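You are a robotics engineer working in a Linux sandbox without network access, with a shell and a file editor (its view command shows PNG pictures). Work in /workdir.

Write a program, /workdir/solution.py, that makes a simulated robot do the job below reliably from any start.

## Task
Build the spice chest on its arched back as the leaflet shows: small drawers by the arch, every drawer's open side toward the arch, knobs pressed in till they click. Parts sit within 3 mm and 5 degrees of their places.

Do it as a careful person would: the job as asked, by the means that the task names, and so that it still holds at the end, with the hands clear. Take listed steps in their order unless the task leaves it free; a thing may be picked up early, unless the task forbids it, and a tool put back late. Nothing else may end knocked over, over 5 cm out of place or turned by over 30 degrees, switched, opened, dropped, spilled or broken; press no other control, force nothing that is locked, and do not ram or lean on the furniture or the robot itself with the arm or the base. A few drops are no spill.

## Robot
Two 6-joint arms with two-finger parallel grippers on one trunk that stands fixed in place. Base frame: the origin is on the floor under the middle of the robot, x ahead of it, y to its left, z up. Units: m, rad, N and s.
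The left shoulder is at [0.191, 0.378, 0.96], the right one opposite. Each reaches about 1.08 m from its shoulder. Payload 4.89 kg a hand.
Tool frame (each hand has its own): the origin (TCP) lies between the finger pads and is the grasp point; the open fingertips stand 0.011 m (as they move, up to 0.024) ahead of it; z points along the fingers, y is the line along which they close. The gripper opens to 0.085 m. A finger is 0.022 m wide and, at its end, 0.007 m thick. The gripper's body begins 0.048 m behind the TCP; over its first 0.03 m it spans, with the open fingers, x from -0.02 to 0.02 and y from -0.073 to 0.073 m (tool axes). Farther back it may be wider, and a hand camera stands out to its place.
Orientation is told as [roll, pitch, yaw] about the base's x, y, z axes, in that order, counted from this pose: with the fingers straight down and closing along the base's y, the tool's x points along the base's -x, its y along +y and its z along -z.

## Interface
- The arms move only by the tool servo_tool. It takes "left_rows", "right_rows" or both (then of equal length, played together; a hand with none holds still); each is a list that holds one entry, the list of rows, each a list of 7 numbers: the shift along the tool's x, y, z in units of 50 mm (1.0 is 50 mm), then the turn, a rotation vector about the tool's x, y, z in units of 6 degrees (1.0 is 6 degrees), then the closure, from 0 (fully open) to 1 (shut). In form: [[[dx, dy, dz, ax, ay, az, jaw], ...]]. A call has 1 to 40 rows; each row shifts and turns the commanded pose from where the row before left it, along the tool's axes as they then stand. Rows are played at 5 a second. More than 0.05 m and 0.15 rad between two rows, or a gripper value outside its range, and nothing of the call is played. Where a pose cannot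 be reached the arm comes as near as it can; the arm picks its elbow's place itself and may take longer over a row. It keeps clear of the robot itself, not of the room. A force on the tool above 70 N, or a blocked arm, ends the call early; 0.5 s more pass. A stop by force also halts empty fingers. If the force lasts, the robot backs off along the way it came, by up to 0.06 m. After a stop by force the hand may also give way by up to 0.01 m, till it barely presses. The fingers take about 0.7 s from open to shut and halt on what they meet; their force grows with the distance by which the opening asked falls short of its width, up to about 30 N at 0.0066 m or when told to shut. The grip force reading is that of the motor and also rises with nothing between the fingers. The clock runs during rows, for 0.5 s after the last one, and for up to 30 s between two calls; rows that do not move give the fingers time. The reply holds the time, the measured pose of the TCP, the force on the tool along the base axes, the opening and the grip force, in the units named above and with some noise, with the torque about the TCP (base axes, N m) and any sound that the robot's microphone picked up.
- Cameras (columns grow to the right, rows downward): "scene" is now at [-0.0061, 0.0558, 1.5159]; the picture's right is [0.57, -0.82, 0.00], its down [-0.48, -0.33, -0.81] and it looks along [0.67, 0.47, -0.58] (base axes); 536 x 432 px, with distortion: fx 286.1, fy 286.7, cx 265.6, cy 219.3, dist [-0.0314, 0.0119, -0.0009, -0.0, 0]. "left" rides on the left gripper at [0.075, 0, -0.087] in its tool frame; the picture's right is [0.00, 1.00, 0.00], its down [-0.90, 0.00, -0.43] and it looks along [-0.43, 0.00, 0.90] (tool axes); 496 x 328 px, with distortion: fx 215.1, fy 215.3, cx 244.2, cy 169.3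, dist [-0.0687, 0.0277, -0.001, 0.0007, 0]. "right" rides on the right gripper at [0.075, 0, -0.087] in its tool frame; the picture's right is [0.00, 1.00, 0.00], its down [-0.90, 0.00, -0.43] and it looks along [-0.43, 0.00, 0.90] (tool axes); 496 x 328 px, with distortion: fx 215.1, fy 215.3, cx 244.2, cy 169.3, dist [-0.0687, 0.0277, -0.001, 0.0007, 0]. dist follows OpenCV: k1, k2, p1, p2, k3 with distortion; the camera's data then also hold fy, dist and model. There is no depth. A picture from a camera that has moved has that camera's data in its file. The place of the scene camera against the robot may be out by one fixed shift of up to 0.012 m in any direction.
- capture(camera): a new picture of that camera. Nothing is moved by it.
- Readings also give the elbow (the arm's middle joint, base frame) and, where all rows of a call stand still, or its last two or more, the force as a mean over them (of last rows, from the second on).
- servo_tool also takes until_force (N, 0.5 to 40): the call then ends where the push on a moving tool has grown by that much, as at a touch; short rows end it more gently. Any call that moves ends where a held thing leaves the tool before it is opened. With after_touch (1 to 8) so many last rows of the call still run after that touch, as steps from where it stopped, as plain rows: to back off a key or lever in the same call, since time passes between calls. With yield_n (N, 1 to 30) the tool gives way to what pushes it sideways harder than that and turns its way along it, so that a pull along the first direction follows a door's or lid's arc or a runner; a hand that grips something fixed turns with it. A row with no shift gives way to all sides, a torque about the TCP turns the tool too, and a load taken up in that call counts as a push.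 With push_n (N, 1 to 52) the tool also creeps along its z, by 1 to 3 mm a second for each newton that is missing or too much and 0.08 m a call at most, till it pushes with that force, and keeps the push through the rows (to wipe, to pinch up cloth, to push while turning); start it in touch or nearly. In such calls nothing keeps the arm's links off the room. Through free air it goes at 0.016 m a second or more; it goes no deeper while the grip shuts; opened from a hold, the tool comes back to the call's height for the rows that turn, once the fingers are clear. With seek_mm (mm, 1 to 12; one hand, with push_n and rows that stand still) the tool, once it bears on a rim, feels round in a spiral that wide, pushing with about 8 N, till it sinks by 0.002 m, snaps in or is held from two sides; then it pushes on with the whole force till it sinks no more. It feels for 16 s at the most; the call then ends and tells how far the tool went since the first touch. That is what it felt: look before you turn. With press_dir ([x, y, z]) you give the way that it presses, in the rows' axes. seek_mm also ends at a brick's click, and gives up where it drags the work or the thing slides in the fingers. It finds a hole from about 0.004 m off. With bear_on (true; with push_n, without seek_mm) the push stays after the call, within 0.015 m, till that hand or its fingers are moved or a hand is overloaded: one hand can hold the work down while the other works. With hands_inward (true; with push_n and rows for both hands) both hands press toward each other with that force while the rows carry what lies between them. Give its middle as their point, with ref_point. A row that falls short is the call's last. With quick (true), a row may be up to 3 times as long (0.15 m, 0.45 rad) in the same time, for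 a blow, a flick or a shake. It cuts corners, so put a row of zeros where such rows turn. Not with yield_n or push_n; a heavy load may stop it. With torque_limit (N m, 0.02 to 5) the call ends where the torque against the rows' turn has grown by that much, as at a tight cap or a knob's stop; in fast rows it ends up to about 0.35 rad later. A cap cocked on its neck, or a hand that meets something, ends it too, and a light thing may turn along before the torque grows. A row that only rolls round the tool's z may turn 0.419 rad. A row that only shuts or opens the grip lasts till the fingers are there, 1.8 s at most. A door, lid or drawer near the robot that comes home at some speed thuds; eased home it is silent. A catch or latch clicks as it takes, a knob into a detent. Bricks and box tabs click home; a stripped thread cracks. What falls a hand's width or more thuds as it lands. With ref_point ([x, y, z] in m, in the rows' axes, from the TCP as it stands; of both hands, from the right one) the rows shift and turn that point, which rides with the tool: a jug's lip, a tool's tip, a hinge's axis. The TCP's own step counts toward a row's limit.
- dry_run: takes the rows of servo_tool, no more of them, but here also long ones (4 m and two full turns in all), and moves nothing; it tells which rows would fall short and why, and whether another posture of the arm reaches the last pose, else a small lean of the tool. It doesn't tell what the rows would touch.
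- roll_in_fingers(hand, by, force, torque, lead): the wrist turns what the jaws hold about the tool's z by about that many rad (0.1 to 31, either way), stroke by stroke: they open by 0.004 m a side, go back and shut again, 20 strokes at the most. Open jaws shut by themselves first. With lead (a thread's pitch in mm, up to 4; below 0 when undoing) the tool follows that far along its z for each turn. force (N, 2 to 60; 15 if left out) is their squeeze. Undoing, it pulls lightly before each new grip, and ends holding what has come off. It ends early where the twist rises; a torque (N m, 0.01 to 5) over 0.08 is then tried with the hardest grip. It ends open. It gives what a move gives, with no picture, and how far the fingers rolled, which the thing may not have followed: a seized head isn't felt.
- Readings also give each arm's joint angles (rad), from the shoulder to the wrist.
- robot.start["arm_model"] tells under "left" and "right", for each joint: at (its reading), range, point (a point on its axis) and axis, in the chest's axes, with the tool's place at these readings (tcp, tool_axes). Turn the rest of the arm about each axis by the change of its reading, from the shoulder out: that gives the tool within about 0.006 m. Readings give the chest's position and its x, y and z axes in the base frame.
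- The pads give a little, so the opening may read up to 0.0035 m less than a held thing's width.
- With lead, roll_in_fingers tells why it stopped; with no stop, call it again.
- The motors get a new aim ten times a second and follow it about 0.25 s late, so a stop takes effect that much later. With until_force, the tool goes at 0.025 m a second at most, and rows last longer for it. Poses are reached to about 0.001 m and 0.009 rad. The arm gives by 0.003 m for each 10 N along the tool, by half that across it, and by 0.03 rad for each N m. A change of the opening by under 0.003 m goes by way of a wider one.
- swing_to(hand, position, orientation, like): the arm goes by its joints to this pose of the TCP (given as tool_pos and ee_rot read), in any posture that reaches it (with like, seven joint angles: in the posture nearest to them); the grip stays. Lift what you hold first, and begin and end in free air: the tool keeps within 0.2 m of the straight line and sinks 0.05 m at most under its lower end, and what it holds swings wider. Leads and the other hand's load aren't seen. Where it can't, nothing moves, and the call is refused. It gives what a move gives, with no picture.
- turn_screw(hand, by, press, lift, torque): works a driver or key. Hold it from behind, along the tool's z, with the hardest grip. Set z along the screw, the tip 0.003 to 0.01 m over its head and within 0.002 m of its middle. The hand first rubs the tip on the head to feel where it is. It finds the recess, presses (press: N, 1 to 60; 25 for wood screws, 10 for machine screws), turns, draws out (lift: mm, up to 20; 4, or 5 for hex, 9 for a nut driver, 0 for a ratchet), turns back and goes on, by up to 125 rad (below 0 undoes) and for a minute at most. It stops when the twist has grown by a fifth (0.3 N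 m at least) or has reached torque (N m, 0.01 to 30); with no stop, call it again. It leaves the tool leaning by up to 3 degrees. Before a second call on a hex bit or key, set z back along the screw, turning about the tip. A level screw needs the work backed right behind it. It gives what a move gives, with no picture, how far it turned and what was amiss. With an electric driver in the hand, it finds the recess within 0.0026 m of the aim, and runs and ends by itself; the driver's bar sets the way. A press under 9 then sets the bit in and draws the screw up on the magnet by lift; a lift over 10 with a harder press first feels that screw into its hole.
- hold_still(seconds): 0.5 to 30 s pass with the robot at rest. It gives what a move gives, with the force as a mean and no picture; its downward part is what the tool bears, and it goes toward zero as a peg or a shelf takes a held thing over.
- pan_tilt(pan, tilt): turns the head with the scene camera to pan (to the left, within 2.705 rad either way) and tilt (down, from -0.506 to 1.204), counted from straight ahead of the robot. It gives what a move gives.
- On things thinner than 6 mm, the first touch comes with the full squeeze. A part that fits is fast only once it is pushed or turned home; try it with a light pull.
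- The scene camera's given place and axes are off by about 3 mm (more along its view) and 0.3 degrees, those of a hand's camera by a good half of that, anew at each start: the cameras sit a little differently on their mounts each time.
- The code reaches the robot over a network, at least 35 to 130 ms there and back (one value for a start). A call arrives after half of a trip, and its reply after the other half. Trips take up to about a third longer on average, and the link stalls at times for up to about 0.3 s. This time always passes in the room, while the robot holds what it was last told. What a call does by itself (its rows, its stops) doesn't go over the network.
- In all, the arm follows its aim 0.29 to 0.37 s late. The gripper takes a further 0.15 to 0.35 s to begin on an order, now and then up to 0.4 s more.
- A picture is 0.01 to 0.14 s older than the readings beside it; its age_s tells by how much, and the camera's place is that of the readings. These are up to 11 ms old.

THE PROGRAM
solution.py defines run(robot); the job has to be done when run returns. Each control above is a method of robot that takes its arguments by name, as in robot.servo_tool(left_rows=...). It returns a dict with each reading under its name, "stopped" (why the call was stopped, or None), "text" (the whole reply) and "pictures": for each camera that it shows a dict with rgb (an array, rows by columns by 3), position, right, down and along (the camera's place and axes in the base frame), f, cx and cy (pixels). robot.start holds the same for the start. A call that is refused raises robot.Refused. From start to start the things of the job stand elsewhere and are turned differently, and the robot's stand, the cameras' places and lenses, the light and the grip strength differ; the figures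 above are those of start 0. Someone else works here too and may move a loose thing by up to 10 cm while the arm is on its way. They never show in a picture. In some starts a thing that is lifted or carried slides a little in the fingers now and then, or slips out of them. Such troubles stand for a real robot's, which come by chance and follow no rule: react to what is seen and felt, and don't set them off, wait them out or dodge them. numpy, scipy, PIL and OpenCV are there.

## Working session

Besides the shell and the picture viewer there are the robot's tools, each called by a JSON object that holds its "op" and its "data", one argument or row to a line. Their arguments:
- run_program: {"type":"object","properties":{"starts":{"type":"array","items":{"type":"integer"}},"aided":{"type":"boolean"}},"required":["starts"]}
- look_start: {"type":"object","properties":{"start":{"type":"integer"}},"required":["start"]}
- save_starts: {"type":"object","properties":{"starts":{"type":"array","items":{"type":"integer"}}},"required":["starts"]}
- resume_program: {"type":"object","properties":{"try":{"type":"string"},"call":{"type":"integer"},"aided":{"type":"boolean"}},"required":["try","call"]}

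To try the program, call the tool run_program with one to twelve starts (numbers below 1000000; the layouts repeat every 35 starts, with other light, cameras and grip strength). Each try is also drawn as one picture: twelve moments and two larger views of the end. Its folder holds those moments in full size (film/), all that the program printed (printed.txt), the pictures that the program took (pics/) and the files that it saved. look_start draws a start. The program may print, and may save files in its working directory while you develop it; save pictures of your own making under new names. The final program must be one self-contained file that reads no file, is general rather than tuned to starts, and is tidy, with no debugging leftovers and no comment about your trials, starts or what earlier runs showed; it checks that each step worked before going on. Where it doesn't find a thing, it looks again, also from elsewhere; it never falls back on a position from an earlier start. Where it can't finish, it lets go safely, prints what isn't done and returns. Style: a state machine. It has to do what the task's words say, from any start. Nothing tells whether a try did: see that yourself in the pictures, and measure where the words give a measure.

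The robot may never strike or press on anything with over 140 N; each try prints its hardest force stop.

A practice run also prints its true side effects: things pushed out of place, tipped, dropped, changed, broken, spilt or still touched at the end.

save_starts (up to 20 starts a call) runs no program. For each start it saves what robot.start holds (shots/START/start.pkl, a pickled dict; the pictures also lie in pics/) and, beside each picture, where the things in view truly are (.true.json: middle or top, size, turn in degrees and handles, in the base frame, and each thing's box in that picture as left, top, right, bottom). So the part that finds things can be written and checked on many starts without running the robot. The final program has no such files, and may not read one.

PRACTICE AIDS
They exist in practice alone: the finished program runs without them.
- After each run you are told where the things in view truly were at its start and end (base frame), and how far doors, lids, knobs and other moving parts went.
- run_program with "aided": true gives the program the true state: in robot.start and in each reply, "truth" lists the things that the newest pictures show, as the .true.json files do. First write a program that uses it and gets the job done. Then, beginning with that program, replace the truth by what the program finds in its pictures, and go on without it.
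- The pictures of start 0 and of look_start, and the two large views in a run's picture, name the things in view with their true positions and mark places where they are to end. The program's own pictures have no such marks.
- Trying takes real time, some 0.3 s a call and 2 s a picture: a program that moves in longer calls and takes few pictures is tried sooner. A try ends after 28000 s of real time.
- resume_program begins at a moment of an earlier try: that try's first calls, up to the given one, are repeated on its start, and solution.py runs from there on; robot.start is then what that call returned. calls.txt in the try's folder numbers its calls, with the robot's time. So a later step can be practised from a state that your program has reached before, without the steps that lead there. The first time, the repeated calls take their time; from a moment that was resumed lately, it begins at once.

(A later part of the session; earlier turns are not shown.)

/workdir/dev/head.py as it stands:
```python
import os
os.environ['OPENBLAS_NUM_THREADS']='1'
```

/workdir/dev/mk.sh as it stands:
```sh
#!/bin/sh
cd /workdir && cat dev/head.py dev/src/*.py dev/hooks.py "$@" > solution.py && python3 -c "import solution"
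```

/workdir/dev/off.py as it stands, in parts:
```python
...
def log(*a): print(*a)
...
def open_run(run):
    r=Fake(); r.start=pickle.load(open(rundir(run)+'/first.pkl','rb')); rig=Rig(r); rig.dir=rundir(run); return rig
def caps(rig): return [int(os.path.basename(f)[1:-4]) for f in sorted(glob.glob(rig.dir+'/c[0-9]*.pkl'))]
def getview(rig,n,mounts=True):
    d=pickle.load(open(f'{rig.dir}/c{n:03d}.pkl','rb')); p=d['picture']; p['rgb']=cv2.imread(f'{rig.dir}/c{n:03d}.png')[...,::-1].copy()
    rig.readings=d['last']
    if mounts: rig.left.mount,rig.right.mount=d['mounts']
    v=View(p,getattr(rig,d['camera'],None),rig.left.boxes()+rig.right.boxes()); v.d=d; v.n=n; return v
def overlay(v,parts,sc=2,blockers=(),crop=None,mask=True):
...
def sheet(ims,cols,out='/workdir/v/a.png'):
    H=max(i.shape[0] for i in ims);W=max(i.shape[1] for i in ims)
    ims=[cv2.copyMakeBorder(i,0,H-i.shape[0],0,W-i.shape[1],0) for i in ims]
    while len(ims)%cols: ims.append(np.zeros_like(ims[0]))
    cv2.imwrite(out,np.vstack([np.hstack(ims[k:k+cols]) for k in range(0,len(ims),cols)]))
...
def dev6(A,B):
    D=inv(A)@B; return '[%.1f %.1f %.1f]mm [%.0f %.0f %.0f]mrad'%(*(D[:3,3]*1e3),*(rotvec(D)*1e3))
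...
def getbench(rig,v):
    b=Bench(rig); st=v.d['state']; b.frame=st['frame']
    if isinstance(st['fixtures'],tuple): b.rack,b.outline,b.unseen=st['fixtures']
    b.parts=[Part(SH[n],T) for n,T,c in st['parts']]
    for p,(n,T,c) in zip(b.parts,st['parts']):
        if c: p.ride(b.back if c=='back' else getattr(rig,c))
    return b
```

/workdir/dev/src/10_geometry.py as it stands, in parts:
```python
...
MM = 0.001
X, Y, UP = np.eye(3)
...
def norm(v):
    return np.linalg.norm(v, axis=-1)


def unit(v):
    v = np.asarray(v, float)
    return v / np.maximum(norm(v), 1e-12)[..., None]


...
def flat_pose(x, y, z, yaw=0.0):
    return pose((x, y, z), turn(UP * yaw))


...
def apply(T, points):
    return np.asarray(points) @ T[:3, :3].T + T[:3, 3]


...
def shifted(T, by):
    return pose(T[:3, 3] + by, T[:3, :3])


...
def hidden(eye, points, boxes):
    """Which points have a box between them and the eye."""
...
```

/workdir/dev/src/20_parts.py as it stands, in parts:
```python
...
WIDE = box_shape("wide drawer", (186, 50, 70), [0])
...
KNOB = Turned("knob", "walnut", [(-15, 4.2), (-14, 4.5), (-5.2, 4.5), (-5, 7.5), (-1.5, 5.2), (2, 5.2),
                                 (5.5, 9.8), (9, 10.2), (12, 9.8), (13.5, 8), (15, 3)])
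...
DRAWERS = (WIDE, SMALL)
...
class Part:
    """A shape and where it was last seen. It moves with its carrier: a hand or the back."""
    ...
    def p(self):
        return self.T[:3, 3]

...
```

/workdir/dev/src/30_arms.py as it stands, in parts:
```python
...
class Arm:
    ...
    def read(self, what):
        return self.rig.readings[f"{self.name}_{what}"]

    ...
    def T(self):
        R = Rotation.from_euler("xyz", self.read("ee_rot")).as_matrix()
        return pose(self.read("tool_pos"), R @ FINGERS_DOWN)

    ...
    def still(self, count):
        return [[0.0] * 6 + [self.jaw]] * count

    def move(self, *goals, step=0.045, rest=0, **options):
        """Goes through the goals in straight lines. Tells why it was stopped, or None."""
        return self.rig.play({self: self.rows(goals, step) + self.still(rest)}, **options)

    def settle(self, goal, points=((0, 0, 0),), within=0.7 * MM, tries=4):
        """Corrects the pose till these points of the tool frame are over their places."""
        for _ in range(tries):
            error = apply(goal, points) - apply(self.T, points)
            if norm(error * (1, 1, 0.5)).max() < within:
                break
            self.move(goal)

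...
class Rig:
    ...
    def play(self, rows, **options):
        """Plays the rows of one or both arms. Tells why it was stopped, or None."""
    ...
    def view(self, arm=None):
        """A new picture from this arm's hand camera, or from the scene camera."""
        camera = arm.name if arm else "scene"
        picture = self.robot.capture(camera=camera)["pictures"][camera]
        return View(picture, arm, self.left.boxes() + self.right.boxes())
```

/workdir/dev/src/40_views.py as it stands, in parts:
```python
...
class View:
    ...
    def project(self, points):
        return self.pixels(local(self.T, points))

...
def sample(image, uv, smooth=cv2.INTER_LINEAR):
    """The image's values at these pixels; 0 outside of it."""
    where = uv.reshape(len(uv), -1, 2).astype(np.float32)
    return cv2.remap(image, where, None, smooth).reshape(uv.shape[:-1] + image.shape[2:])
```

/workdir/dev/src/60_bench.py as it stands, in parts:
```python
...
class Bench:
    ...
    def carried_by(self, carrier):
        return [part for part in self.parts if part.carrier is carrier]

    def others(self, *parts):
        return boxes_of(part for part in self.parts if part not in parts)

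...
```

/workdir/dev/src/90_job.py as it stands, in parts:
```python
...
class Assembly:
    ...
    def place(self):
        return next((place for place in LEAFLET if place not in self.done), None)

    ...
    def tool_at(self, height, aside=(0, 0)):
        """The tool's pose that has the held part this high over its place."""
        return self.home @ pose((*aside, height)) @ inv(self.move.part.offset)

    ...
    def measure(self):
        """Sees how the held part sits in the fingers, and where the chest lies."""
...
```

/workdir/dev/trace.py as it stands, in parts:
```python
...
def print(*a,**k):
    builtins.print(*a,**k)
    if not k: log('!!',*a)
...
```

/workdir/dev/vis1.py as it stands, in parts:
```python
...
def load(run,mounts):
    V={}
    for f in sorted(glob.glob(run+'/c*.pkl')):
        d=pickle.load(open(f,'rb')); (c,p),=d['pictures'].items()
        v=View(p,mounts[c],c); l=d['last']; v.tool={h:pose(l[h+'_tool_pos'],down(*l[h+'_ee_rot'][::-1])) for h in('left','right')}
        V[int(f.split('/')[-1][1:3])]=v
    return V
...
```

View /workdir/v/a.png

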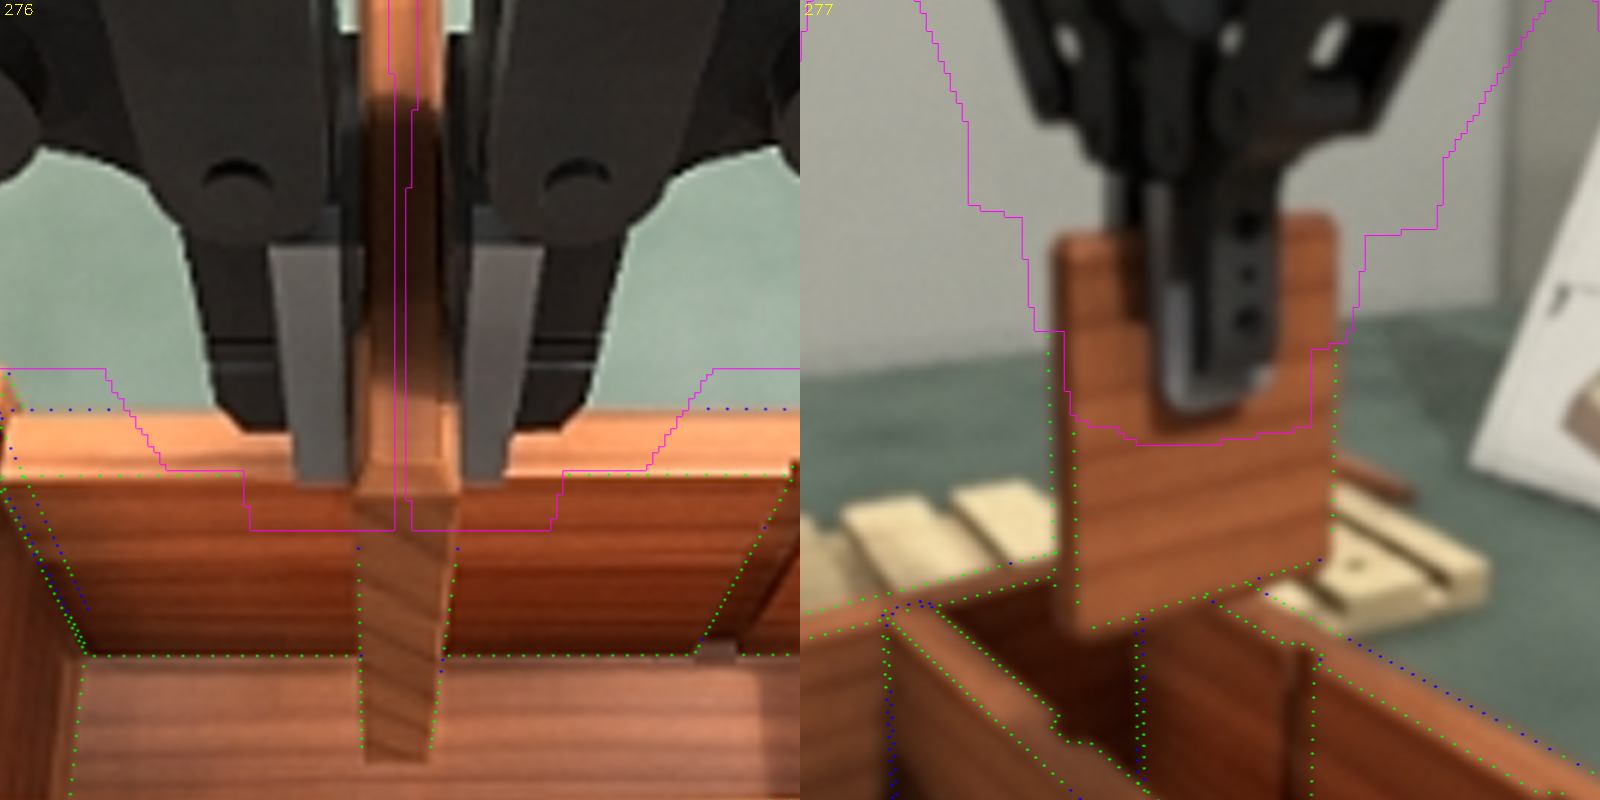

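```bash
cd /workdir && awk '/pick small/{f=1} f' runs/015_start3/log.txt | grep -v 'capture\|chest sup' | grep -v '^  #.*w0.08[45]' | head -70 | cut -c1-200; echo; awk '/pick small/{f=1} f' runs/015_start14/log.txt | grep -v '^  #\|chest sup\|>> choose\|>> enter\|>> check\|>> slide' | cut -c1-170 | head -90
```

```text
>> pick small drawer cpu11
  #322 t473.4 r651 Rx12 [0.7971,-0.0947,0.8684] [0.0,-0.002,0.002] F[0.6,-0.9,-1.0] w0.0742   
  #324 t474.8 r653 Rx3 [0.8007,-0.0924,0.8373] [0.0,0.005,-0.007] F[-0.7,-0.4,1.0] w0.0742   
  #325 t476.5 r654 Rx5 [0.7999,-0.0935,0.819] [0.0,-0.003,-0.007] F[0.3,-0.6,1.0] w0.0742 {'until_force': 8}  
  #326 t477.4 r655 Rx1 [0.7989,-0.0935,0.8178] [0.0,-0.003,-0.007] F[0.3,0.4,-0.8] w0.0742   
  #327 t479.7 r658 Rx2 [0.7989,-0.0934,0.8174] [0.0,-0.003,-0.007] F[0.14,-0.14,0.12] w0.0561   
   grasped small drawer right tilt 0.00 (798.9 -93.4 774.0) yaw 89.60 tilt 0.00 w 0.0561
  #328 t481.2 r660 Rx4 [0.7991,-0.0934,0.8413] [0.0,-0.003,-0.007] F[0.5,-0.8,-0.7] w0.0561   
>> carry small drawer cpu11
  #329 t484.8 r666 Lx13 [0.5562,0.3718,1.0356] [-0.003,-0.004,-0.091] F[0.7,0.1,0.5] w0.0209   
  #330 t488.6 r672 Rx15 [0.7011,0.0924,0.9138] [-0.002,-0.002,-1.633] F[-0.2,0.3,-0.7] w0.0561   
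>> align small drawer cpu11
   at [0.4 -2.4 88.1]mm [-14 -9 0]mrad slid [0.6 -0.6 1.2]mm [-12 -11 2]mrad chest (764.3 59.1 748.6) yaw -3.96 tilt  sup 0.76 227
   orient flip True 0.31
>> replan small drawer cpu12
>> carry small drawer cpu12
  #334 t497.5 r687 Rx23 [0.7016,0.0953,0.9109] [-0.011,0.009,1.502] F[-0.8,0.0,-0.6] w0.0561   
>> align small drawer cpu12
   at [0.4 1.5 84.9]mm [-3 -17 7]mrad slid [-0.2 0.0 -0.3]mm [-5 -18 5]mrad chest (764.1 58.8 748.6) yaw -3.97 tilt  sup 0.63 234
   orient flip False 1.52
>> enter small drawer cpu12
  #338 t500.6 r692 Rx2 [0.702,0.0933,0.9002] [0.007,0.011,1.501] F[0.4,0.7,-0.2] w0.0561   
  #339 t501.5 r693 Rx1 [0.7019,0.094,0.8987] [0.007,0.011,1.492] F[0.5,0.2,0.7] w0.0561   
  #340 t504.4 r698 Rx11 [0.7011,0.0937,0.8873] [0.007,0.007,1.494] F[0.8,2.0,0.6] w0.0561 {'until_force': 2.5}  
   h [-1.0 0.3 61.4]mm [-1 1 -0]mrad
>> slide_home small drawer cpu12
  #341 t509.9 r712 Rx24 [0.7016,0.0938,0.8408] [0.007,0.01,1.492] F[0.2,-0.1,0.1] w0.0561 {'until_force': 3.5}  
   h [-0.5 0.3 14.9]mm [-4 1 -2]mrad
  #342 t511.4 r714 Rx2 [0.7016,0.0938,0.8408] [0.007,0.01,1.492] F[-0.01,-0.18,-0.18] w0.0692   
  #343 t513.1 r716 Rx5 [0.7004,0.0927,0.886] [0.007,0.01,1.492] F[-0.2,-0.1,-0.4] w0.0692   
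>> check small drawer cpu12
   sits [-0.4 -0.5 -1.1]mm [9 -4 2]mrad sup 0.77 156
>> choose small drawer cpu12
>> pick small drawer cpu12
  #346 t517.3 r721 Rx16 [0.8106,-0.3429,0.8668] [0.003,0.147,-0.492] F[-0.2,-0.3,0.3] w0.0692   
  #348 t518.6 r723 Rx3 [0.8067,-0.3395,0.8378] [0.009,0.138,-0.489] F[0.4,0.5,0.0] w0.0692   
  #349 t520.3 r724 Rx5 [0.8043,-0.34,0.8175] [-0.005,0.141,-0.491] F[-0.3,0.1,0.7] w0.0692 {'until_force': 8}  
  #350 t522.5 r726 Rx2 [0.8043,-0.3399,0.8178] [-0.004,0.14,-0.491] F[0.0,0.12,-0.06] w0.0495   
   grasped small drawer right tilt 0.14 (801.8 -338.8 772.9) yaw 151.90 tilt 0.23 w 0.0495
  #351 t524.0 r728 Rx4 [0.8035,-0.3399,0.8427] [-0.005,0.141,-0.491] F[0.6,-0.9,-0.6] w0.0495   
>> carry small drawer cpu12
  #352 t530.5 r739 Rx29 [0.8271,0.0843,0.9145] [0.002,0.141,3.068] F[-0.1,0.1,-0.4] w0.0495   
>> align small drawer cpu13
   at [-0.6 -0.2 90.9]mm [-10 16 4]mrad slid [1.0 0.3 3.8]mm [-9 17 -0]mrad chest (764.5 58.4 748.5) yaw -3.95 tilt  sup 0.67 176
   orient flip False 0.10
!! align: it is not clear which side of the drawer is open
>> recover small drawer cpu13
  #356 t534.4 r747 Rx6 [0.825,0.0826,0.9287] [0.002,0.141,3.077] F[-0.3,-0.1,-0.7] w0.0495   
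>> replan small drawer cpu13
>> carry small drawer cpu13
  #357 t535.3 r748 Rx1 [0.8275,0.0827,0.9103] [-0.009,0.159,3.067] F[-0.1,0.3,-1.8] w0.0495   
>> align small drawer cpu13
   at [-0.7 -1.2 82.4]mm [7 -5 -8]mrad slid [0.3 0.1 0.2]mm [-2 12 -4]mrad chest (764.6 58.4 748.5) yaw -3.99 tilt  sup 0.56 173
   orient flip False 0.10
!! align: it is not clear which side of the drawer is open
>> recover small drawer cpu13
  #361 t538.9 r755 Rx6 [0.828,0.0839,0.9256] [-0.009,0.157,3.067] F[0.1,-1.1,0.0] w0.0495   
>> replan small drawer cpu13
>> set_down small drawer cpu13
  #362 t544.9 r765 Rx26 [0.8044,-0.3341,0.8431] [0.0,0.152,0.007] F[-0.2,0.2,0.2] w0.0495   
  #363 t548.5 r770 Rx14 [0.8,-0.3336,0.8181] [-0.002,0.154,-0.002] F[0.1,-0.1,-0.5] w0.0495 {'until_force': 3} stopped in row 14 (right hand): the force on the tool changed by as much as was asked; th
  #364 t550.0 r771 Rx2 [0.8,-0.3336,0.8181] [-0.002,0.154,-0.002] F[-0.19,-0.16,0.06] w0.0631   
  #365 t551.6 r772 Rx5 [0.8022,-0.3335,0.8625] [-0.002,0.152,-0.002] F[0.5,0.2,-0.2] w0.0631   
>> choose small drawer cpu13
>> pick small drawer cpu13
  #366 t553.4 r774 Rx2 [0.8077,-0.334,0.8712] [-0.002,0.145,-0.002] F[0.4,-0.5,0.5] w0.068   
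  #368 t554.8 r776 Rx3 [0.8029,-0.3329,0.8389] [0.0,0.136,-0.002] F[0.2,-0.2,-0.6] w0.068   
  #369 t556.5 r778 Rx5 [0.7981,-0.3339,0.8174] [0.0,0.136,-0.002] F[-0.8,0.8,0.9] w0.068 {'until_force': 8}  
  #370 t558.9 r780 Rx2 [0.7981,-0.3339,0.8176] [0.0,0.134,-0.002] F[-0.07,-0.21,1.56] w0.05   
   grasped small drawer right tilt 0.14 (796.2 -333.9 774.2) yaw 179.89 tilt 0.03 w 0.05

>> pick small drawer cpu10
   grasped small drawer right tilt 0.00 (651.1 -116.6 773.8) yaw -67.20 tilt 0.18 w 0.0557
>> carry small drawer cpu10
>> align small drawer cpu10
   at [1.6 0.2 86.4]mm [-6 -0 2]mrad slid [-0.3 -0.4 0.2]mm [-12 -0 -0]mrad chest (755.8 46.8 749.1) yaw 178.50 tilt sup 0.77 226
   orient flip False 0.36
!! align: it is not clear which side of the drawer is open
>> recover small drawer cpu11
>> replan small drawer cpu11
>> carry small drawer cpu11
>> align small drawer cpu11
   at [0.2 -0.3 87.9]mm [24 11 -7]mrad slid [-0.3 -0.5 2.8]mm [10 9 0]mrad chest (755.9 46.7 749.1) yaw 178.55 tilt sup 0.77 216
   orient flip False 0.56
   h [-0.0 -0.2 62.4]mm [2 -2 2]mrad
   h [0.3 -0.3 16.2]mm [-2 -1 1]mrad
   sits [0.7 -0.6 -1.2]mm [0 5 1]mrad sup 0.92 113
>> pick small drawer cpu11
   grasped small drawer right tilt 0.00 (754.1 -378.1 773.9) yaw -161.61 tilt 0.04 w 0.0496
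>> carry small drawer cpu11
>> align small drawer cpu11
   at [0.6 0.4 90.1]mm [2 10 6]mrad slid [1.4 0.6 6.0]mm [-3 13 -1]mrad chest (755.5 47.2 748.9) yaw 178.56 tilt sup 0.73 203
   orient flip False 0.58
   h [0.0 0.4 62.9]mm [2 1 -1]mrad
   h [0.5 0.3 20.1]mm [4 1 -1]mrad
   sits [0.3 0.6 -0.7]mm [-7 1 1]mrad sup 0.74 167
>> pick small drawer cpu12
   grasped small drawer right tilt 0.00 (779.9 -191.0 773.0) yaw 90.00 tilt 0.45 w 0.0556
>> carry small drawer cpu12
>> align small drawer cpu12
   at [-0.1 2.3 87.0]mm [-13 11 -1]mrad slid [-0.2 0.9 2.3]mm [-11 14 0]mrad chest (755.4 47.3 749.1) yaw 178.57 tilt sup 0.64 231
   orient flip False 2.11
   h [0.0 0.1 63.4]mm [3 3 4]mrad
   h [0.7 0.1 16.8]mm [3 1 4]mrad
   sits [0.8 0.8 -1.1]mm [-1 2 -1]mrad sup 0.77 153
>> pick wide drawer cpu12
   grasped wide drawer right tilt 0.00 (652.6 -319.2 774.0) yaw 75.92 tilt 0.17 w 0.0498
>> carry wide drawer cpu12
>> align wide drawer cpu12
   at [0.3 -0.6 88.5]mm [-19 4 -0]mrad slid [-0.5 0.0 1.9]mm [-13 2 2]mrad chest (755.4 46.9 749.0) yaw 178.57 tilt sup 0.76 199
   orient flip True 0.97
>> replan wide drawer cpu13
>> carry wide drawer cpu13
>> align wide drawer cpu13
   at [-0.2 1.3 88.9]mm [-15 -2 -5]mrad slid [-0.9 0.6 3.5]mm [-20 -1 -10]mrad chest (755.8 46.6 749.0) yaw 178.40 tilt sup 0.57 188
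   orient flip True 0.03
>> replan wide drawer cpu13
>> carry wide drawer cpu13
>> align wide drawer cpu13
   at [-1.6 0.2 82.1]mm [-17 -17 6]mrad slid [-0.8 0.6 -3.9]mm [-18 -14 13]mrad chest (755.5 46.7 749.1) yaw 178.64 tilt sup 0.67 185
   orient flip True 0.97
>> replan wide drawer cpu14
>> carry wide drawer cpu14
>> align wide drawer cpu14
   at [-1.3 -0.6 88.0]mm [-7 -9 1]mrad slid [-0.3 -0.6 1.0]mm [-5 -12 -3]mrad chest (755.8 46.7 749.0) yaw 178.46 tilt sup 0.67 191
   orient flip False 1.32
   h [0.2 -0.1 61.9]mm [2 0 1]mrad
   h [0.3 0.2 16.0]mm [2 0 1]mrad
   sits [0.9 -0.1 -0.9]mm [-13 1 -1]mrad sup 0.88 352
>> pick knob cpu14
   grasped knob right tilt 0.00 (887.8 -134.6 755.5) yaw 111.35 tilt 0.00 w 0.0211
>> carry knob cpu14
   h [0.5 0.5 26.0]mm [-1 -1 -1]mrad
>> align knob cpu14
   h [0.4 0.5 26.0]mm [-1 -1 -1]mrad
   at [0.0 0.3 25.5]mm [142 -60 -2]mrad slid [-0.2 -0.7 -1.2]mm [141 -58 -0]mrad chest (755.9 46.7 749.1) yaw 178.53 tilt sup 0.79 28
   h [0.4 -0.4 9.0]mm [0 3 -3]mrad
   h [0.4 -0.4 13.6]mm [-0 1 -3]mrad
   at [-0.3 -0.8 11.7]mm [-21 11 -2]mrad slid [-0.6 -0.7 -3.1]mm [120 -49 -0]mrad chest (755.8 46.8 749.1) yaw 178.49 tilt sup 0.52 24
   h [-0.7 0.5 1.8]mm [4 3 -2]mrad
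   h [-0.8 0.4 -0.8]mm [4 3 -2]mrad
   sits [-0.2 0.3 -0.2]mm [-1 0 -0]mrad sup 0.61 71
>> press knob cpu15
   sits [-0.4 0.1 1.0]mm [2 -0 -0]mrad sup 0.75 72
>> pick knob cpu15
   grasped knob right tilt 0.00 (929.2 -329.3 754.5) yaw 70.82 tilt 0.11 w 0.0208
>> carry knob cpu15
   h [-0.1 2.2 27.7]mm [5 -2 2]mrad
>> align knob cpu15
   h [-0.2 2.1 27.8]mm [5 -2 2]mrad
   at [-0.4 3.3 30.1]mm [15 0 1]mrad slid [-0.3 1.9 1.8]mm [3 0 -0]mrad chest (755.8 46.9 749.0) yaw 178.73 tilt sup 0.82 14
   h [-0.1 0.5 10.7]mm [-5 1 1]mrad
   h [-0.2 0.5 13.9]mm [-5 1 1]mrad
   at [-0.5 1.3 15.1]mm [-0 0 3]mrad slid [-0.6 2.6 3.1]mm [8 -0 -0]mrad chest (755.8 47.0 749.0) yaw 178.63 tilt sup 0.81 14
   h [-0.4 0.8 3.9]mm [-1 1 -6]mrad
   h [-0.3 1.0 3.0]mm [1 3 -4]mrad
   sits [1.5 -0.4 1.3]mm [3 -6 -6]mrad sup 0.72 73
!! choose: there is no way to grip the knob
>> recover knob cpu16
>> survey knob cpu16
   found knob (884.2 -240.7 749.1) yaw 135.27 tilt 76.00
```

```bash
cd /workdir && cat > dev/t.py <<'E'
exec(open('/workdir/dev/off.py').read())
ims=[]
for run in ('015_start14','015_start3'):
    rig=open_run(run); L=open(rig.dir+'/log.txt').read().split('\n'); k=0
    for i,l in enumerate(L):
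        if l.startswith('>> align') and ('drawer' in l or 'knob' in l):
            n=int(L[i+1].split()[0][1:]) if 'capture' in L[i+1] else int(L[i+2].split()[0][1:])
            v=getview(rig,n); b=getbench(rig,v); p=b.carried_by(rig.right)[0]
            ims.append(overlay(v,[],sc=2.6 if p.shape is not WIDE else 1.5,crop=(p.p,380),mask=p.shape is KNOB)); k+=1
sheet(ims[:15],5)
E
python3 dev/t.py
```

```text
(no output)
```

View /workdir/v/a.png

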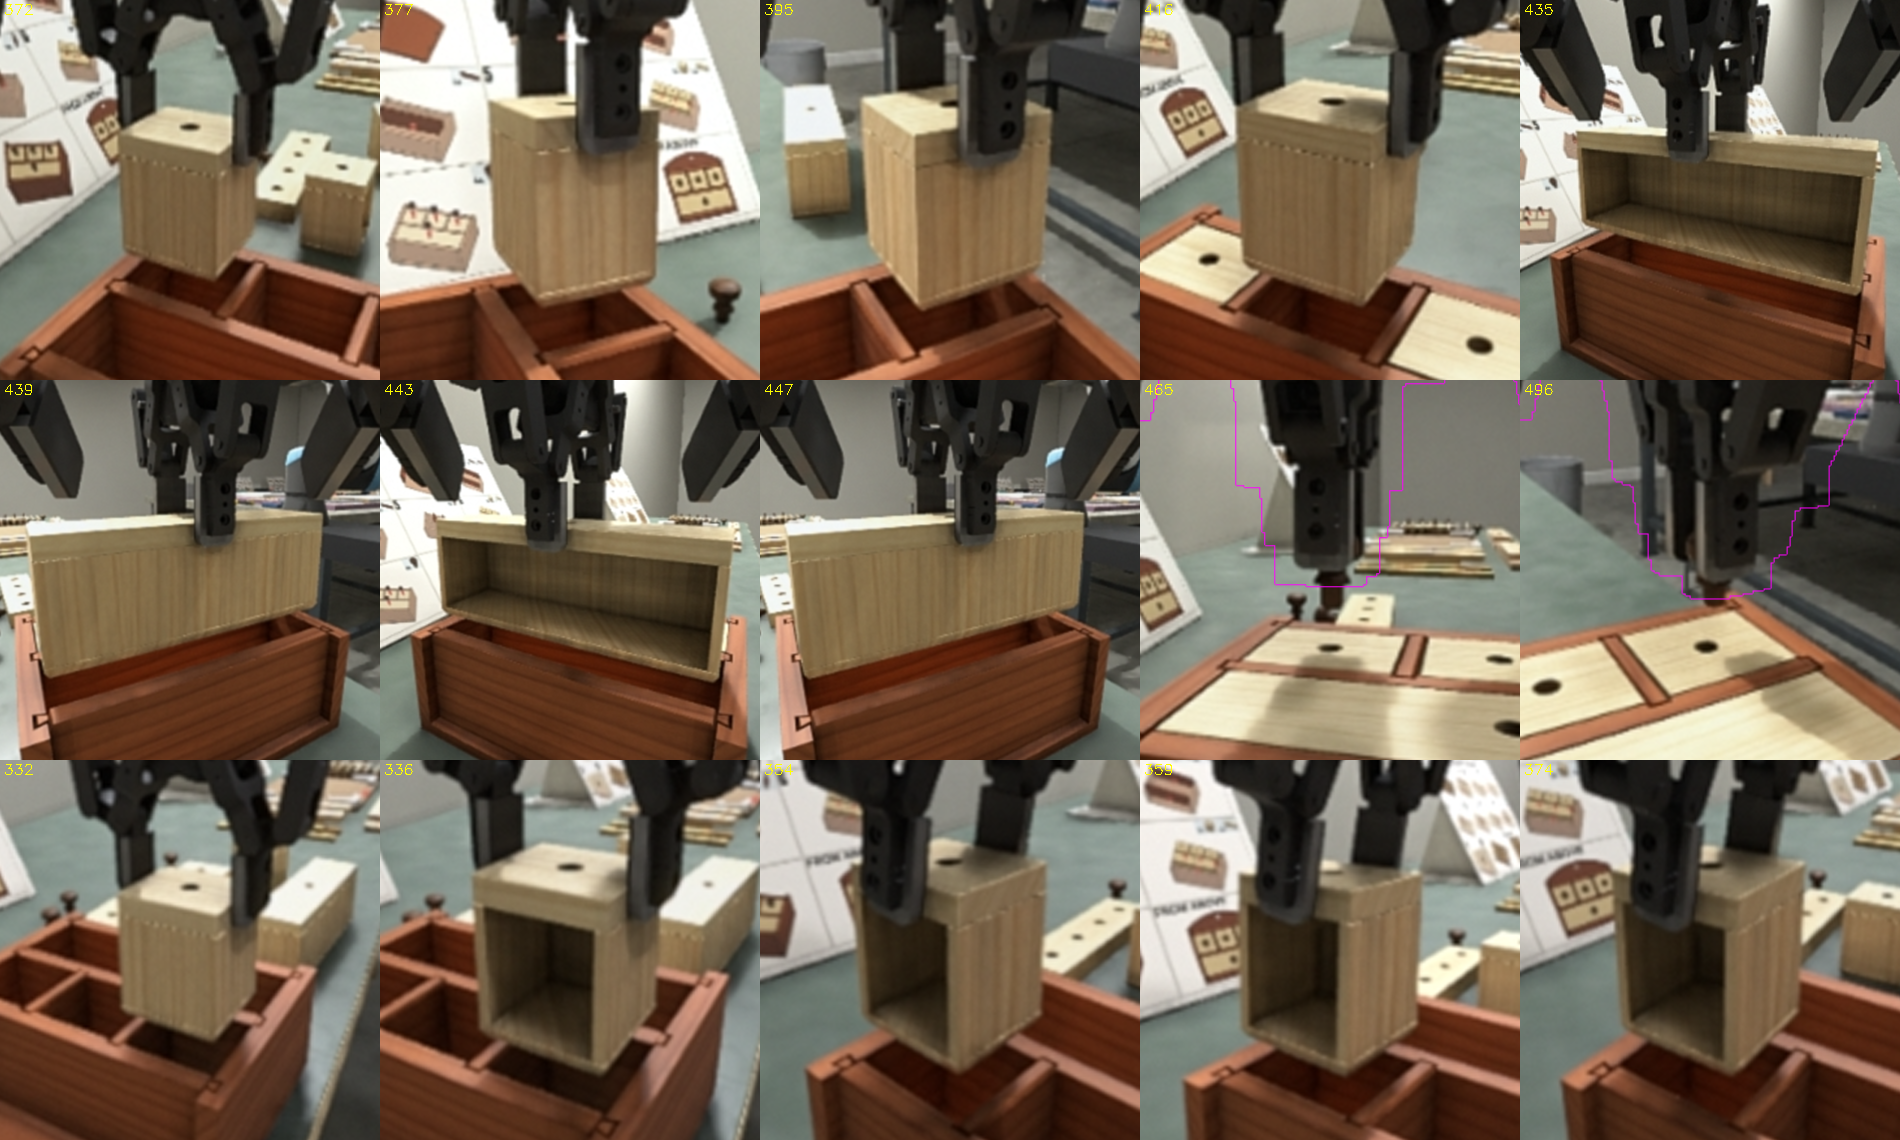

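```bash
cd /workdir && ls runs | tail -4 && cat > dev/moves.py <<'E'
# moves.py run : changes in the truth between captures for things not near a closed hand
import sys,glob,pickle,numpy as np
for run in sys.argv[1:]:
    d=glob.glob(f'/workdir/runs/*{run}')[-1]; known=[]
    for f in sorted(glob.glob(d+'/c[0-9]*.pkl'),key=lambda f:int(f.split('/c')[-1][:-4])):
        c=pickle.load(open(f,'rb')); n=int(f.split('/c')[-1][:-4])
        for t in c['truth'] or []:
            p=np.array(t['centre'])
            if not any(a==t['name'] and np.linalg.norm(p-b)<.004 for a,b in known):
                known.append((t['name'],p))
                near=min(np.linalg.norm(p-c['last'][h+'_tool_pos']) for h in('left','right'))
                if n>8 and near>.12: print(run,n,t['name'],t['centre'],t['yaw'],t['tilt'])
E
python3 dev/moves.py 015_start10 015_start14 015_start3
```

```text
014_start3
015_start10
015_start14
015_start3
015_start10 20 leaflet [1.168, 0.16, 0.873] -80.0 0
015_start10 51 arched chest back [0.753, 0.056, 0.75] -82.0 0
015_start10 202 chest divider [0.96, 0.355, 0.757] 180.0 114
015_start10 263 oak cover strip [0.863, -0.614, 0.745] 0.0 0
015_start10 263 oak cover strip [0.863, -0.666, 0.745] 0.0 0
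015_start10 285 chest side [0.743, -0.046, 0.795] 98.0 8
015_start10 292 arched chest back [0.771, 0.059, 0.75] -61.0 0
015_start10 292 chest side [0.713, -0.05, 0.814] 98.0 6
015_start10 292 plain dovetailed board [0.637, 0.042, 0.812] -83.0 8
015_start10 292 walnut drawer knob [0.917, -0.151, 0.767] -140.0 0
015_start10 292 knob block [0.91, -0.173, 0.751] -107.0 0
015_start10 297 chest side [0.721, -0.036, 0.784] 95.0 1
015_start10 297 chest side [0.702, 0.164, 0.783] -85.0 2
015_start10 297 plain dovetailed board [0.649, 0.058, 0.783] -85.0 3
015_start10 297 chest shelf board [0.711, 0.064, 0.784] -85.0 1
015_start14 17 knob block [0.849, -0.291, 0.751] -86.0 0
015_start14 21 leaflet [1.109, -0.101, 0.873] -86.0 0
015_start14 52 arched chest back [0.757, 0.034, 0.75] 178.0 0
015_start14 320 arched chest back [0.755, 0.03, 0.75] 179.0 0
015_start14 320 chest side [0.656, 0.049, 0.784] -1.0 0
015_start3 21 knob block [0.907, -0.212, 0.751] -90.0 0
015_start3 21 leaflet [1.184, 0.0, 0.873] -99.0 0
015_start3 89 small spice drawer [0.799, -0.094, 0.775] -91.0 0
015_start3 98 arched chest back [0.769, 0.077, 0.75] -4.0 0
015_start3 367 oak cover strip [0.863, -0.614, 0.745] 0.0 0
```

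```bash
cd /workdir && cat > dev/t.py <<'E'
exec(open('/workdir/dev/off.py').read())
def holl(drawer, side, view, blockers):
    half_x, half_y, _ = drawer.shape.half
    if unit(view.eye - drawer.p) @ drawer.T[:3, 1] * side < 0.3: return None
    t=np.linspace(-1,1,9)
    rim=[(x*(half_x-2*MM),z*25*MM) for x in(-1,1) for z in t]+[(x*(half_x-3*MM),30*MM) for x in t]
    within=[(x*(half_x-9*MM),z*MM) for x in t for z in(0,9,18)]
    lv=[]
    for pts,q in((rim,60),(within,30)):
        P=apply(drawer.T,[(x,side*half_y,z) for x,z in pts]); uv=view.project(P)
        ok=(sample(view.free,uv)>.99)&~hidden(view.eye,P,blockers)
        if ok.sum()<8: return None
        lv.append(np.percentile(np.log(sample(view.rgb,uv)[ok,1]+6),q))
    return lv[0]-lv[1],unit(view.eye - drawer.p) @ drawer.T[:3, 1] * side,norm(view.eye-drawer.p)
out={1:[],-1:[]}
for run in ('015_start14','015_start3','015_start10','014_start0'):
    rig=open_run(run)
    for n in caps(rig)[11:]:
        v=getview(rig,n); b=getbench(rig,v)
        for p in b.parts:
            if p.shape in DRAWERS and not isinstance(p.carrier,Part):
                tr=[t for t in v.d['truth'] if 'spice drawer' in t['name'] and norm(np.array(t['centre'])-p.p)<.008]
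                if not tr: continue
                q=Part(p.shape,flat_pose(*tr[0]['centre'],np.radians(tr[0]['yaw'])))
                for side in(1,-1):
                    h=holl(q,side,v,b.others(p))
                    if h and h[2]<.4: out[side].append((*h,n,p.carrier is not None,run[9:]))
for s in out:
    print('open' if s>0 else 'closed',len(out[s]))
    o=sorted(out[s],key=lambda r:s*r[0])
    for r in o[:14]: print('  %.2f cos %.2f d %.2f'%r[:3],r[3:])
    print('  held:',np.array([r[0] for r in o if r[4]]))
E
python3 dev/t.py
```

```text
open 53
  0.09 cos 0.37 d 0.20 (408, False, '14')
  0.22 cos 0.37 d 0.23 (353, False, '14')
  0.24 cos 0.53 d 0.35 (50, False, '3')
  0.26 cos 0.40 d 0.21 (361, False, '14')
  0.27 cos 0.47 d 0.27 (58, False, '10')
  0.29 cos 0.56 d 0.26 (330, False, '14')
  0.31 cos 0.40 d 0.23 (349, False, '10')
  0.34 cos 0.44 d 0.29 (94, False, '10')
  0.34 cos 0.40 d 0.23 (242, False, '10')
  0.35 cos 0.61 d 0.24 (342, False, '14')
  0.38 cos 0.48 d 0.26 (70, False, '10')
  0.39 cos 0.35 d 0.35 (40, False, '14')
  0.39 cos 0.49 d 0.26 (76, False, '10')
  0.40 cos 0.57 d 0.31 (38, False, '14')
  held: [0.42 0.9  0.92 1.06 1.17 1.17 1.17 1.18 1.2  1.22 1.36 1.46]
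closed 135
  0.29 cos 0.39 d 0.23 (377, True, '14')
  0.16 cos 0.91 d 0.39 (204, False, '3')
  0.16 cos 0.91 d 0.39 (193, False, '3')
  0.16 cos 0.38 d 0.27 (100, False, '14')
  0.15 cos 0.38 d 0.27 (85, False, '14')
  0.15 cos 0.38 d 0.27 (80, False, '14')
  0.15 cos 0.38 d 0.27 (75, False, '14')
  0.15 cos 0.38 d 0.27 (61, False, '14')
  0.15 cos 0.38 d 0.27 (105, False, '14')
  0.15 cos 0.38 d 0.27 (90, False, '14')
  0.14 cos 0.38 d 0.27 (66, False, '14')
  0.14 cos 0.38 d 0.27 (95, False, '14')
  0.14 cos 0.57 d 0.27 (137, False, '14')
  0.13 cos 0.34 d 0.37 (39, False, '10')
  held: [ 0.29  0.11  0.09  0.07  0.05  0.05  0.04  0.03  0.02  0.01 -0.04]
```

```bash
cd /workdir && awk '/pick side/{f=1} f' runs/015_start14/log.txt | grep  'until_force.: 2.5\|   at\|!!\|>> [sp]' | head -60 | sed 's/stopped in row/STOP/; s/(left hand.*//; s/{.*}//' | cut -c1-170
```

```text
>> pick side cpu4
   at [1.2 -2.0 29.1]mm [2 7 6]mrad slid [-0.3 -0.5 0.3]mm [-7 7 3]mrad chest (757.5 51.1 748.9) yaw 178.10 tilt sup 0.93 135
  #63 t101.0 r98 Lx12 [0.6582,0.0548,0.8268] [-0.007,0.009,1.541] F[0.2,0.2,0.4] w0.0121  STOP 7 
   at [-1.3 0.5 15.3]mm [10 -5 10]mrad slid [-0.2 -0.4 0.2]mm [1 4 5]mrad chest (758.0 50.9 748.9) yaw 178.00 tilt sup 0.91 150
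  #72 t108.9 r108 Lx11 [0.6595,0.0543,0.8272] [0.004,0.009,1.532] F[0.1,0.0,-0.3] w0.0121  STOP 5 
   at [0.9 1.1 15.6]mm [-7 -5 -0]mrad slid [-0.3 -0.3 -0.0]mm [-3 4 3]mrad chest (757.9 50.8 748.9) yaw 177.99 tilt sup 0.92 149
  #77 t113.7 r114 Lx12 [0.6573,0.0551,0.8258] [-0.005,0.009,1.532] F[0.8,0.2,-1.6] w0.0121  STOP 8 
   at [-0.2 -0.7 16.5]mm [5 -6 0]mrad slid [-0.3 -0.3 -0.2]mm [0 4 3]mrad chest (757.8 51.1 749.0) yaw 177.96 tilt sup 0.92 149
  #82 t118.4 r120 Lx12 [0.6584,0.0534,0.8271] [-0.005,-0.002,1.532] F[-0.2,0.1,0.6] w0.0121  STOP 7 
   at [0.8 -0.2 16.0]mm [-0 5 -0]mrad slid [-0.3 -0.5 0.1]mm [-5 6 3]mrad chest (758.0 51.1 749.0) yaw 177.96 tilt sup 0.91 149
  #87 t122.8 r125 Lx11 [0.6588,0.0553,0.8273] [-0.005,0.0,1.532] F[-1.4,0.0,0.3] w0.0121  STOP 6 
   at [-1.0 -0.0 15.4]mm [4 4 0]mrad slid [-0.2 -0.3 -0.1]mm [-1 4 3]mrad chest (758.1 51.2 749.0) yaw 177.96 tilt sup 0.89 149
  #92 t127.3 r130 Lx12 [0.6605,0.0536,0.8272] [0.003,0.007,1.532] F[0.0,0.4,0.1] w0.0121  STOP 7 
   at [1.0 1.9 16.1]mm [-2 -4 -0]mrad slid [-0.3 -0.2 0.1]mm [1 5 3]mrad chest (757.9 51.1 749.0) yaw 178.00 tilt sup 0.90 149
  #97 t131.7 r136 Lx12 [0.6572,0.055,0.827] [0.003,0.002,1.533] F[0.4,0.7,-0.1] w0.0121  STOP 6 
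   at [-0.6 -1.3 16.1]mm [-1 4 1]mrad slid [-0.2 -0.3 -0.0]mm [2 4 4]mrad chest (758.1 51.3 748.9) yaw 177.99 tilt sup 0.91 149
  #102 t136.1 r142 Lx11 [0.6596,0.0557,0.8272] [0.004,0.007,1.532] F[0.3,-0.7,0.5] w0.0121  STOP 6 
   at [-1.1 1.4 15.8]mm [-3 -4 1]mrad slid [-0.3 -0.3 0.0]mm [1 5 4]mrad chest (757.7 51.1 748.9) yaw 177.92 tilt sup 0.90 149
  #107 t140.4 r148 Lx11 [0.6565,0.0534,0.8273] [-0.005,0.0,1.533] F[0.7,-1.0,-0.2] w0.0121  STOP 6 
!! enter: the side does not find its way in
   at [0.5 0.9 28.2]mm [-10 -7 -2]mrad slid [-0.1 -0.5 -0.0]mm [-6 1 2]mrad chest (758.0 51.2 749.0) yaw 178.00 tilt sup 0.87 187
  #115 t149.2 r159 Lx11 [0.6581,0.0546,0.8262] [-0.004,0.0,1.532] F[-0.9,-0.5,-0.2] w0.0121  STOP 6 
   at [-0.2 0.0 17.0]mm [-1 1 -3]mrad slid [-0.1 -0.2 0.0]mm [-5 2 0]mrad chest (757.8 50.8 748.9) yaw 177.95 tilt sup 0.89 185
  #120 t153.5 r166 Lx11 [0.6591,0.0545,0.8272] [-0.005,0.0,1.532] F[-0.9,-0.8,-0.9] w0.0121  STOP 5 
   at [-0.1 0.9 16.5]mm [-2 1 -3]mrad slid [-0.0 -0.2 -0.0]mm [-6 2 -1]mrad chest (758.0 50.9 748.9) yaw 177.93 tilt sup 0.88 184
  #129 t161.5 r178 Lx12 [0.6581,0.0548,0.8268] [-0.009,0.005,1.541] F[0.0,0.6,0.0] w0.0121  STOP 5 
   at [-0.1 -0.6 16.1]mm [5 -3 6]mrad slid [-0.0 -0.3 0.0]mm [-6 2 -0]mrad chest (758.0 51.0 748.9) yaw 177.93 tilt sup 0.89 185
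  #134 t166.4 r185 Lx11 [0.6583,0.0539,0.8262] [-0.002,0.005,1.532] F[-0.4,-0.6,-1.2] w0.0121  STOP 8 
   at [0.3 -0.5 15.0]mm [-4 -5 -5]mrad slid [0.0 -0.2 0.0]mm [-6 0 -1]mrad chest (758.2 50.6 748.9) yaw 178.00 tilt sup 0.89 185
  #143 t174.8 r199 Lx11 [0.658,0.0554,0.8273] [-0.004,0.0,1.534] F[0.4,0.0,0.5] w0.0121  STOP 6 
   at [-0.8 -0.3 15.5]mm [-3 1 -4]mrad slid [0.1 -0.2 0.1]mm [-6 1 -2]mrad chest (758.2 50.7 748.9) yaw 177.99 tilt sup 0.88 185
  #150 t181.0 r207 Lx11 [0.6592,0.0533,0.8272] [-0.009,0.005,1.538] F[0.3,-0.8,1.2] w0.0121  STOP 5 
   at [0.6 0.8 16.4]mm [1 -2 2]mrad slid [-0.1 -0.3 0.1]mm [-6 3 -0]mrad chest (758.0 50.6 748.9) yaw 178.01 tilt sup 0.89 185
  #159 t189.0 r220 Lx11 [0.6559,0.0543,0.8272] [0.002,0.004,1.538] F[0.4,-0.6,0.3] w0.0121  STOP 6 
   at [-0.8 -2.7 15.9]mm [-8 -3 1]mrad slid [-0.1 -0.2 0.0]mm [-6 2 -0]mrad chest (758.1 50.6 748.9) yaw 178.03 tilt sup 0.89 184
  #164 t193.2 r226 Lx11 [0.6599,0.0552,0.8273] [-0.007,0.003,1.538] F[-0.8,-0.5,0.1] w0.0121  STOP 5 
   at [-0.4 1.5 15.4]mm [0 -2 2]mrad slid [-0.1 -0.3 0.2]mm [-7 3 0]mrad chest (758.1 50.6 748.9) yaw 178.02 tilt sup 0.89 185
  #169 t198.9 r235 Lx12 [0.6571,0.0536,0.8197] [-0.009,0.005,1.538] F[1.1,0.6,0.5] w0.0121   
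>> slide_home side cpu6
>> pick side cpu6
   at [-1.9 1.2 28.6]mm [8 6 -4]mrad slid [-0.2 0.3 -0.9]mm [6 1 -3]mrad chest (757.4 50.9 749.0) yaw 178.08 tilt sup 0.97 255
  #187 t228.6 r273 Lx11 [0.8572,0.0478,0.8263] [0.005,0.005,-1.606] F[0.5,0.1,-0.4] w0.0122  STOP 7 
   at [0.9 0.2 17.4]mm [4 -2 -6]mrad slid [-0.0 0.4 -0.3]mm [9 3 -2]mrad chest (757.2 50.9 749.0) yaw 178.25 tilt sup 0.95 255
  #192 t233.2 r280 Lx11 [0.8566,0.0476,0.8264] [0.014,0.0,-1.601] F[0.1,-0.6,-1.4] w0.0122  STOP 6 
   at [0.0 0.6 16.3]mm [-4 -1 2]mrad slid [-0.2 0.5 -0.8]mm [10 -1 -2]mrad chest (757.2 51.0 748.9) yaw 178.04 tilt sup 0.96 254
  #198 t239.0 r290 Lx12 [0.8582,0.0475,0.828] [0.012,0.0,-1.601] F[0.0,1.3,-0.1] w0.0122  STOP 7 
   at [-0.1 -1.3 15.3]mm [-5 1 1]mrad slid [-0.2 0.3 -0.5]mm [7 1 -3]mrad chest (757.0 50.9 748.9) yaw 178.02 tilt sup 0.97 254
  #203 t243.6 r298 Lx12 [0.8571,0.0491,0.8278] [0.014,0.0,-1.6] F[-0.4,0.1,-0.6] w0.0122  STOP 7 
   at [1.5 0.1 16.2]mm [-1 1 -0]mrad slid [-0.0 0.5 -0.7]mm [11 1 -4]mrad chest (757.0 50.7 748.9) yaw 178.10 tilt sup 0.96 255
  #208 t248.0 r306 Lx12 [0.8572,0.0465,0.8279] [0.012,0.0,-1.6] F[-0.5,-0.4,0.4] w0.0122  STOP 6 
   at [-0.6 -0.1 16.3]mm [-3 1 0]mrad slid [-0.1 0.4 -0.7]mm [9 1 -4]mrad chest (757.0 50.8 748.9) yaw 178.08 tilt sup 0.96 255
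  #217 t256.4 r322 Lx11 [0.8545,0.0483,0.8278] [0.012,0.0,-1.6] F[-0.4,0.5,1.2] w0.0122  STOP 7 
   at [0.5 2.6 16.1]mm [-4 -0 -0]mrad slid [-0.1 0.4 -0.8]mm [8 -0 -4]mrad chest (756.8 50.9 749.0) yaw 178.09 tilt sup 0.97 254
  #222 t260.6 r330 Lx11 [0.8583,0.0462,0.828] [0.003,0.0,-1.6] F[0.4,-0.5,0.0] w0.0122  STOP 5 
   at [-1.5 -2.0 16.5]mm [6 1 0]mrad slid [-0.1 0.4 -0.4]mm [9 1 -4]mrad chest (756.8 50.8 748.9) yaw 178.09 tilt sup 0.96 254
  #227 t265.2 r340 Lx12 [0.8559,0.0473,0.8265] [0.016,0.004,-1.601] F[1.4,0.4,0.0] w0.0122  STOP 7 
   at [-0.3 1.7 15.9]mm [-0 4 -1]mrad slid [-0.0 0.4 -0.9]mm [7 -1 -5]mrad chest (756.5 50.6 749.0) yaw 178.09 tilt sup 0.97 255
  #232 t269.7 r350 Lx11 [0.8588,0.0482,0.8281] [0.007,0.002,-1.6] F[0.9,0.5,0.6] w0.0122  STOP 6 
!! enter: the side does not find its way in
   at [-0.5 0.1 28.3]mm [-5 -2 2]mrad slid [-0.3 0.2 -0.7]mm [2 2 -2]mrad chest (756.7 50.5 748.9) yaw 178.07 tilt sup 0.94 257
```

```bash
cd /workdir && ls runs/015_start14/*.job | head -12 | xargs -n1 basename | tr '\n' ' '; cat > dev/exp_side.py <<'E'
RESUME=sorted(__import__('glob').glob('/workdir/runs/015_start14/s*_carry.job'))[0]
def enter(self):
    (part, arm, _, _), entry = self.move, self.place.entry
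    for mode in ('f8','seek'):
        for aside in np.array([(0,0),(0,0),(0.7,0),(0,-0.7),(-1.2,0),(0,1.2),(1.5,1.5)])*MM:
            arm.move(shifted(arm.T, UP * (entry + 4 * MM - self.height)), step=0.002, rest=1)
            self.measure()
            feet = apply(part.offset, [(side*.031, 0, -.035) for side in (-1, 1)])
            arm.move(self.tool_at(entry + 3 * MM, aside), step=0.006)
            arm.settle(self.tool_at(entry + 3 * MM, aside), feet)
            a=dev6(self.home,part.T)
            arm.move(shifted(arm.T, UP * (entry - 8 * MM - self.height)), step=MM, until_force=8 if mode=='f8' else 2.5)
            if mode=='seek' and self.height>entry-5.5*MM:
                self.rig.play({arm:arm.still(3)},push_n=8,seek_mm=3)
            log('RES',mode,aside*1e3,a,'->',dev6(self.home,part.T))
    return None
Assembly.enter=enter
STOP_AT='x'
E
dev/mk.sh dev/trace.py dev/exp_side.py
```

```text
s024_survey.job s042_choose.job s042_make_room.job s050_choose.job s050_make_room.job s057_carry.job s107_recover.job s108_carry.job s173_check.job s175_choose.job s181_carry.job s232_recover.job 
```

{"op": "resume_program", "data": {
  "try": "015_start14",
  "call": 57,
  "aided": true
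}}

```text
start 14: the program ran to its end; ended at 260 s after 94 calls; force stops 0; side effects: sc side1 is still touched; picture: runs/016_start14/film.png
truly, at the start (base frame, m): arched chest back middle [0.787, 0.048, 0.75], turned 179.0 degrees; chest side middle [0.655, 0.262, 0.781], turned -180.0 degrees; chest side middle [0.7, 0.262, 0.781], turned -180.0 degrees; plain dovetailed board middle [0.745, 0.262, 0.781], turned -90.0 degrees; grooved dovetailed board middle [0.79, 0.262, 0.781], turned -90.0 degrees; chest shelf board middle [0.835, 0.262, 0.781], turned -90.0 degrees; chest divider middle [0.88, 0.307, 0.781], turned 0.0 degrees; chest divider middle [0.88, 0.217, 0.781], turned 0.0 degrees; wide spice drawer middle [0.652, -0.319, 0.775], turned -104.0 degrees; small spice drawer middle [0.65, -0.117, 0.775], turned -67.0 degrees; small spice drawer middle [0.778, -0.191, 0.775], turned 90.0 degrees; small spice drawer middle [0.753, -0.377, 0.775], turned -161.0 degrees; walnut drawer knob middle [0.887, -0.134, 0.755], turned 149.0 degrees; walnut drawer knob middle [0.884, -0.24, 0.748], turned 112.0 degrees; walnut drawer knob middle [0.891, -0.321, 0.748], turned 20.0 degrees; walnut drawer knob middle [0.928, -0.33, 0.755], turned -17.0 degrees
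truly, at the end (base frame, m): arched chest back middle [0.747, 0.035, 0.75], turned 176.0 degrees; chest side middle [0.648, 0.059, 0.784], turned -4.0 degrees; chest side middle [0.7, 0.262, 0.781], turned -180.0 degrees; plain dovetailed board middle [0.745, 0.262, 0.781], turned -90.0 degrees; grooved dovetailed board middle [0.79, 0.262, 0.781], turned -90.0 degrees; chest shelf board middle [0.835, 0.262, 0.781], turned -90.0 degrees; chest divider middle [0.88, 0.307, 0.781], turned 0.0 degrees; chest divider middle [0.88, 0.217, 0.781], turned 0.0 degrees; wide spice drawer middle [0.652, -0.319, 0.775], turned -104.0 degrees; small spice drawer middle [0.65, -0.117, 0.775], turned -67.0 degrees; small spice drawer middle [0.778, -0.191, 0.775], turned 90.0 degrees; small spice drawer middle [0.753, -0.377, 0.775], turned -161.0 degrees; walnut drawer knob middle [0.887, -0.134, 0.755], turned 149.0 degrees; knob block middle [0.849, -0.291, 0.751], turned -86.0 degrees
Not done: 2 x side, 1 x plain dovetailed board, 1 x grooved dovetailed board, 1 x shelf, 2 x divider, 3 x small drawer, 1 x wide drawer, 4 x knob
```

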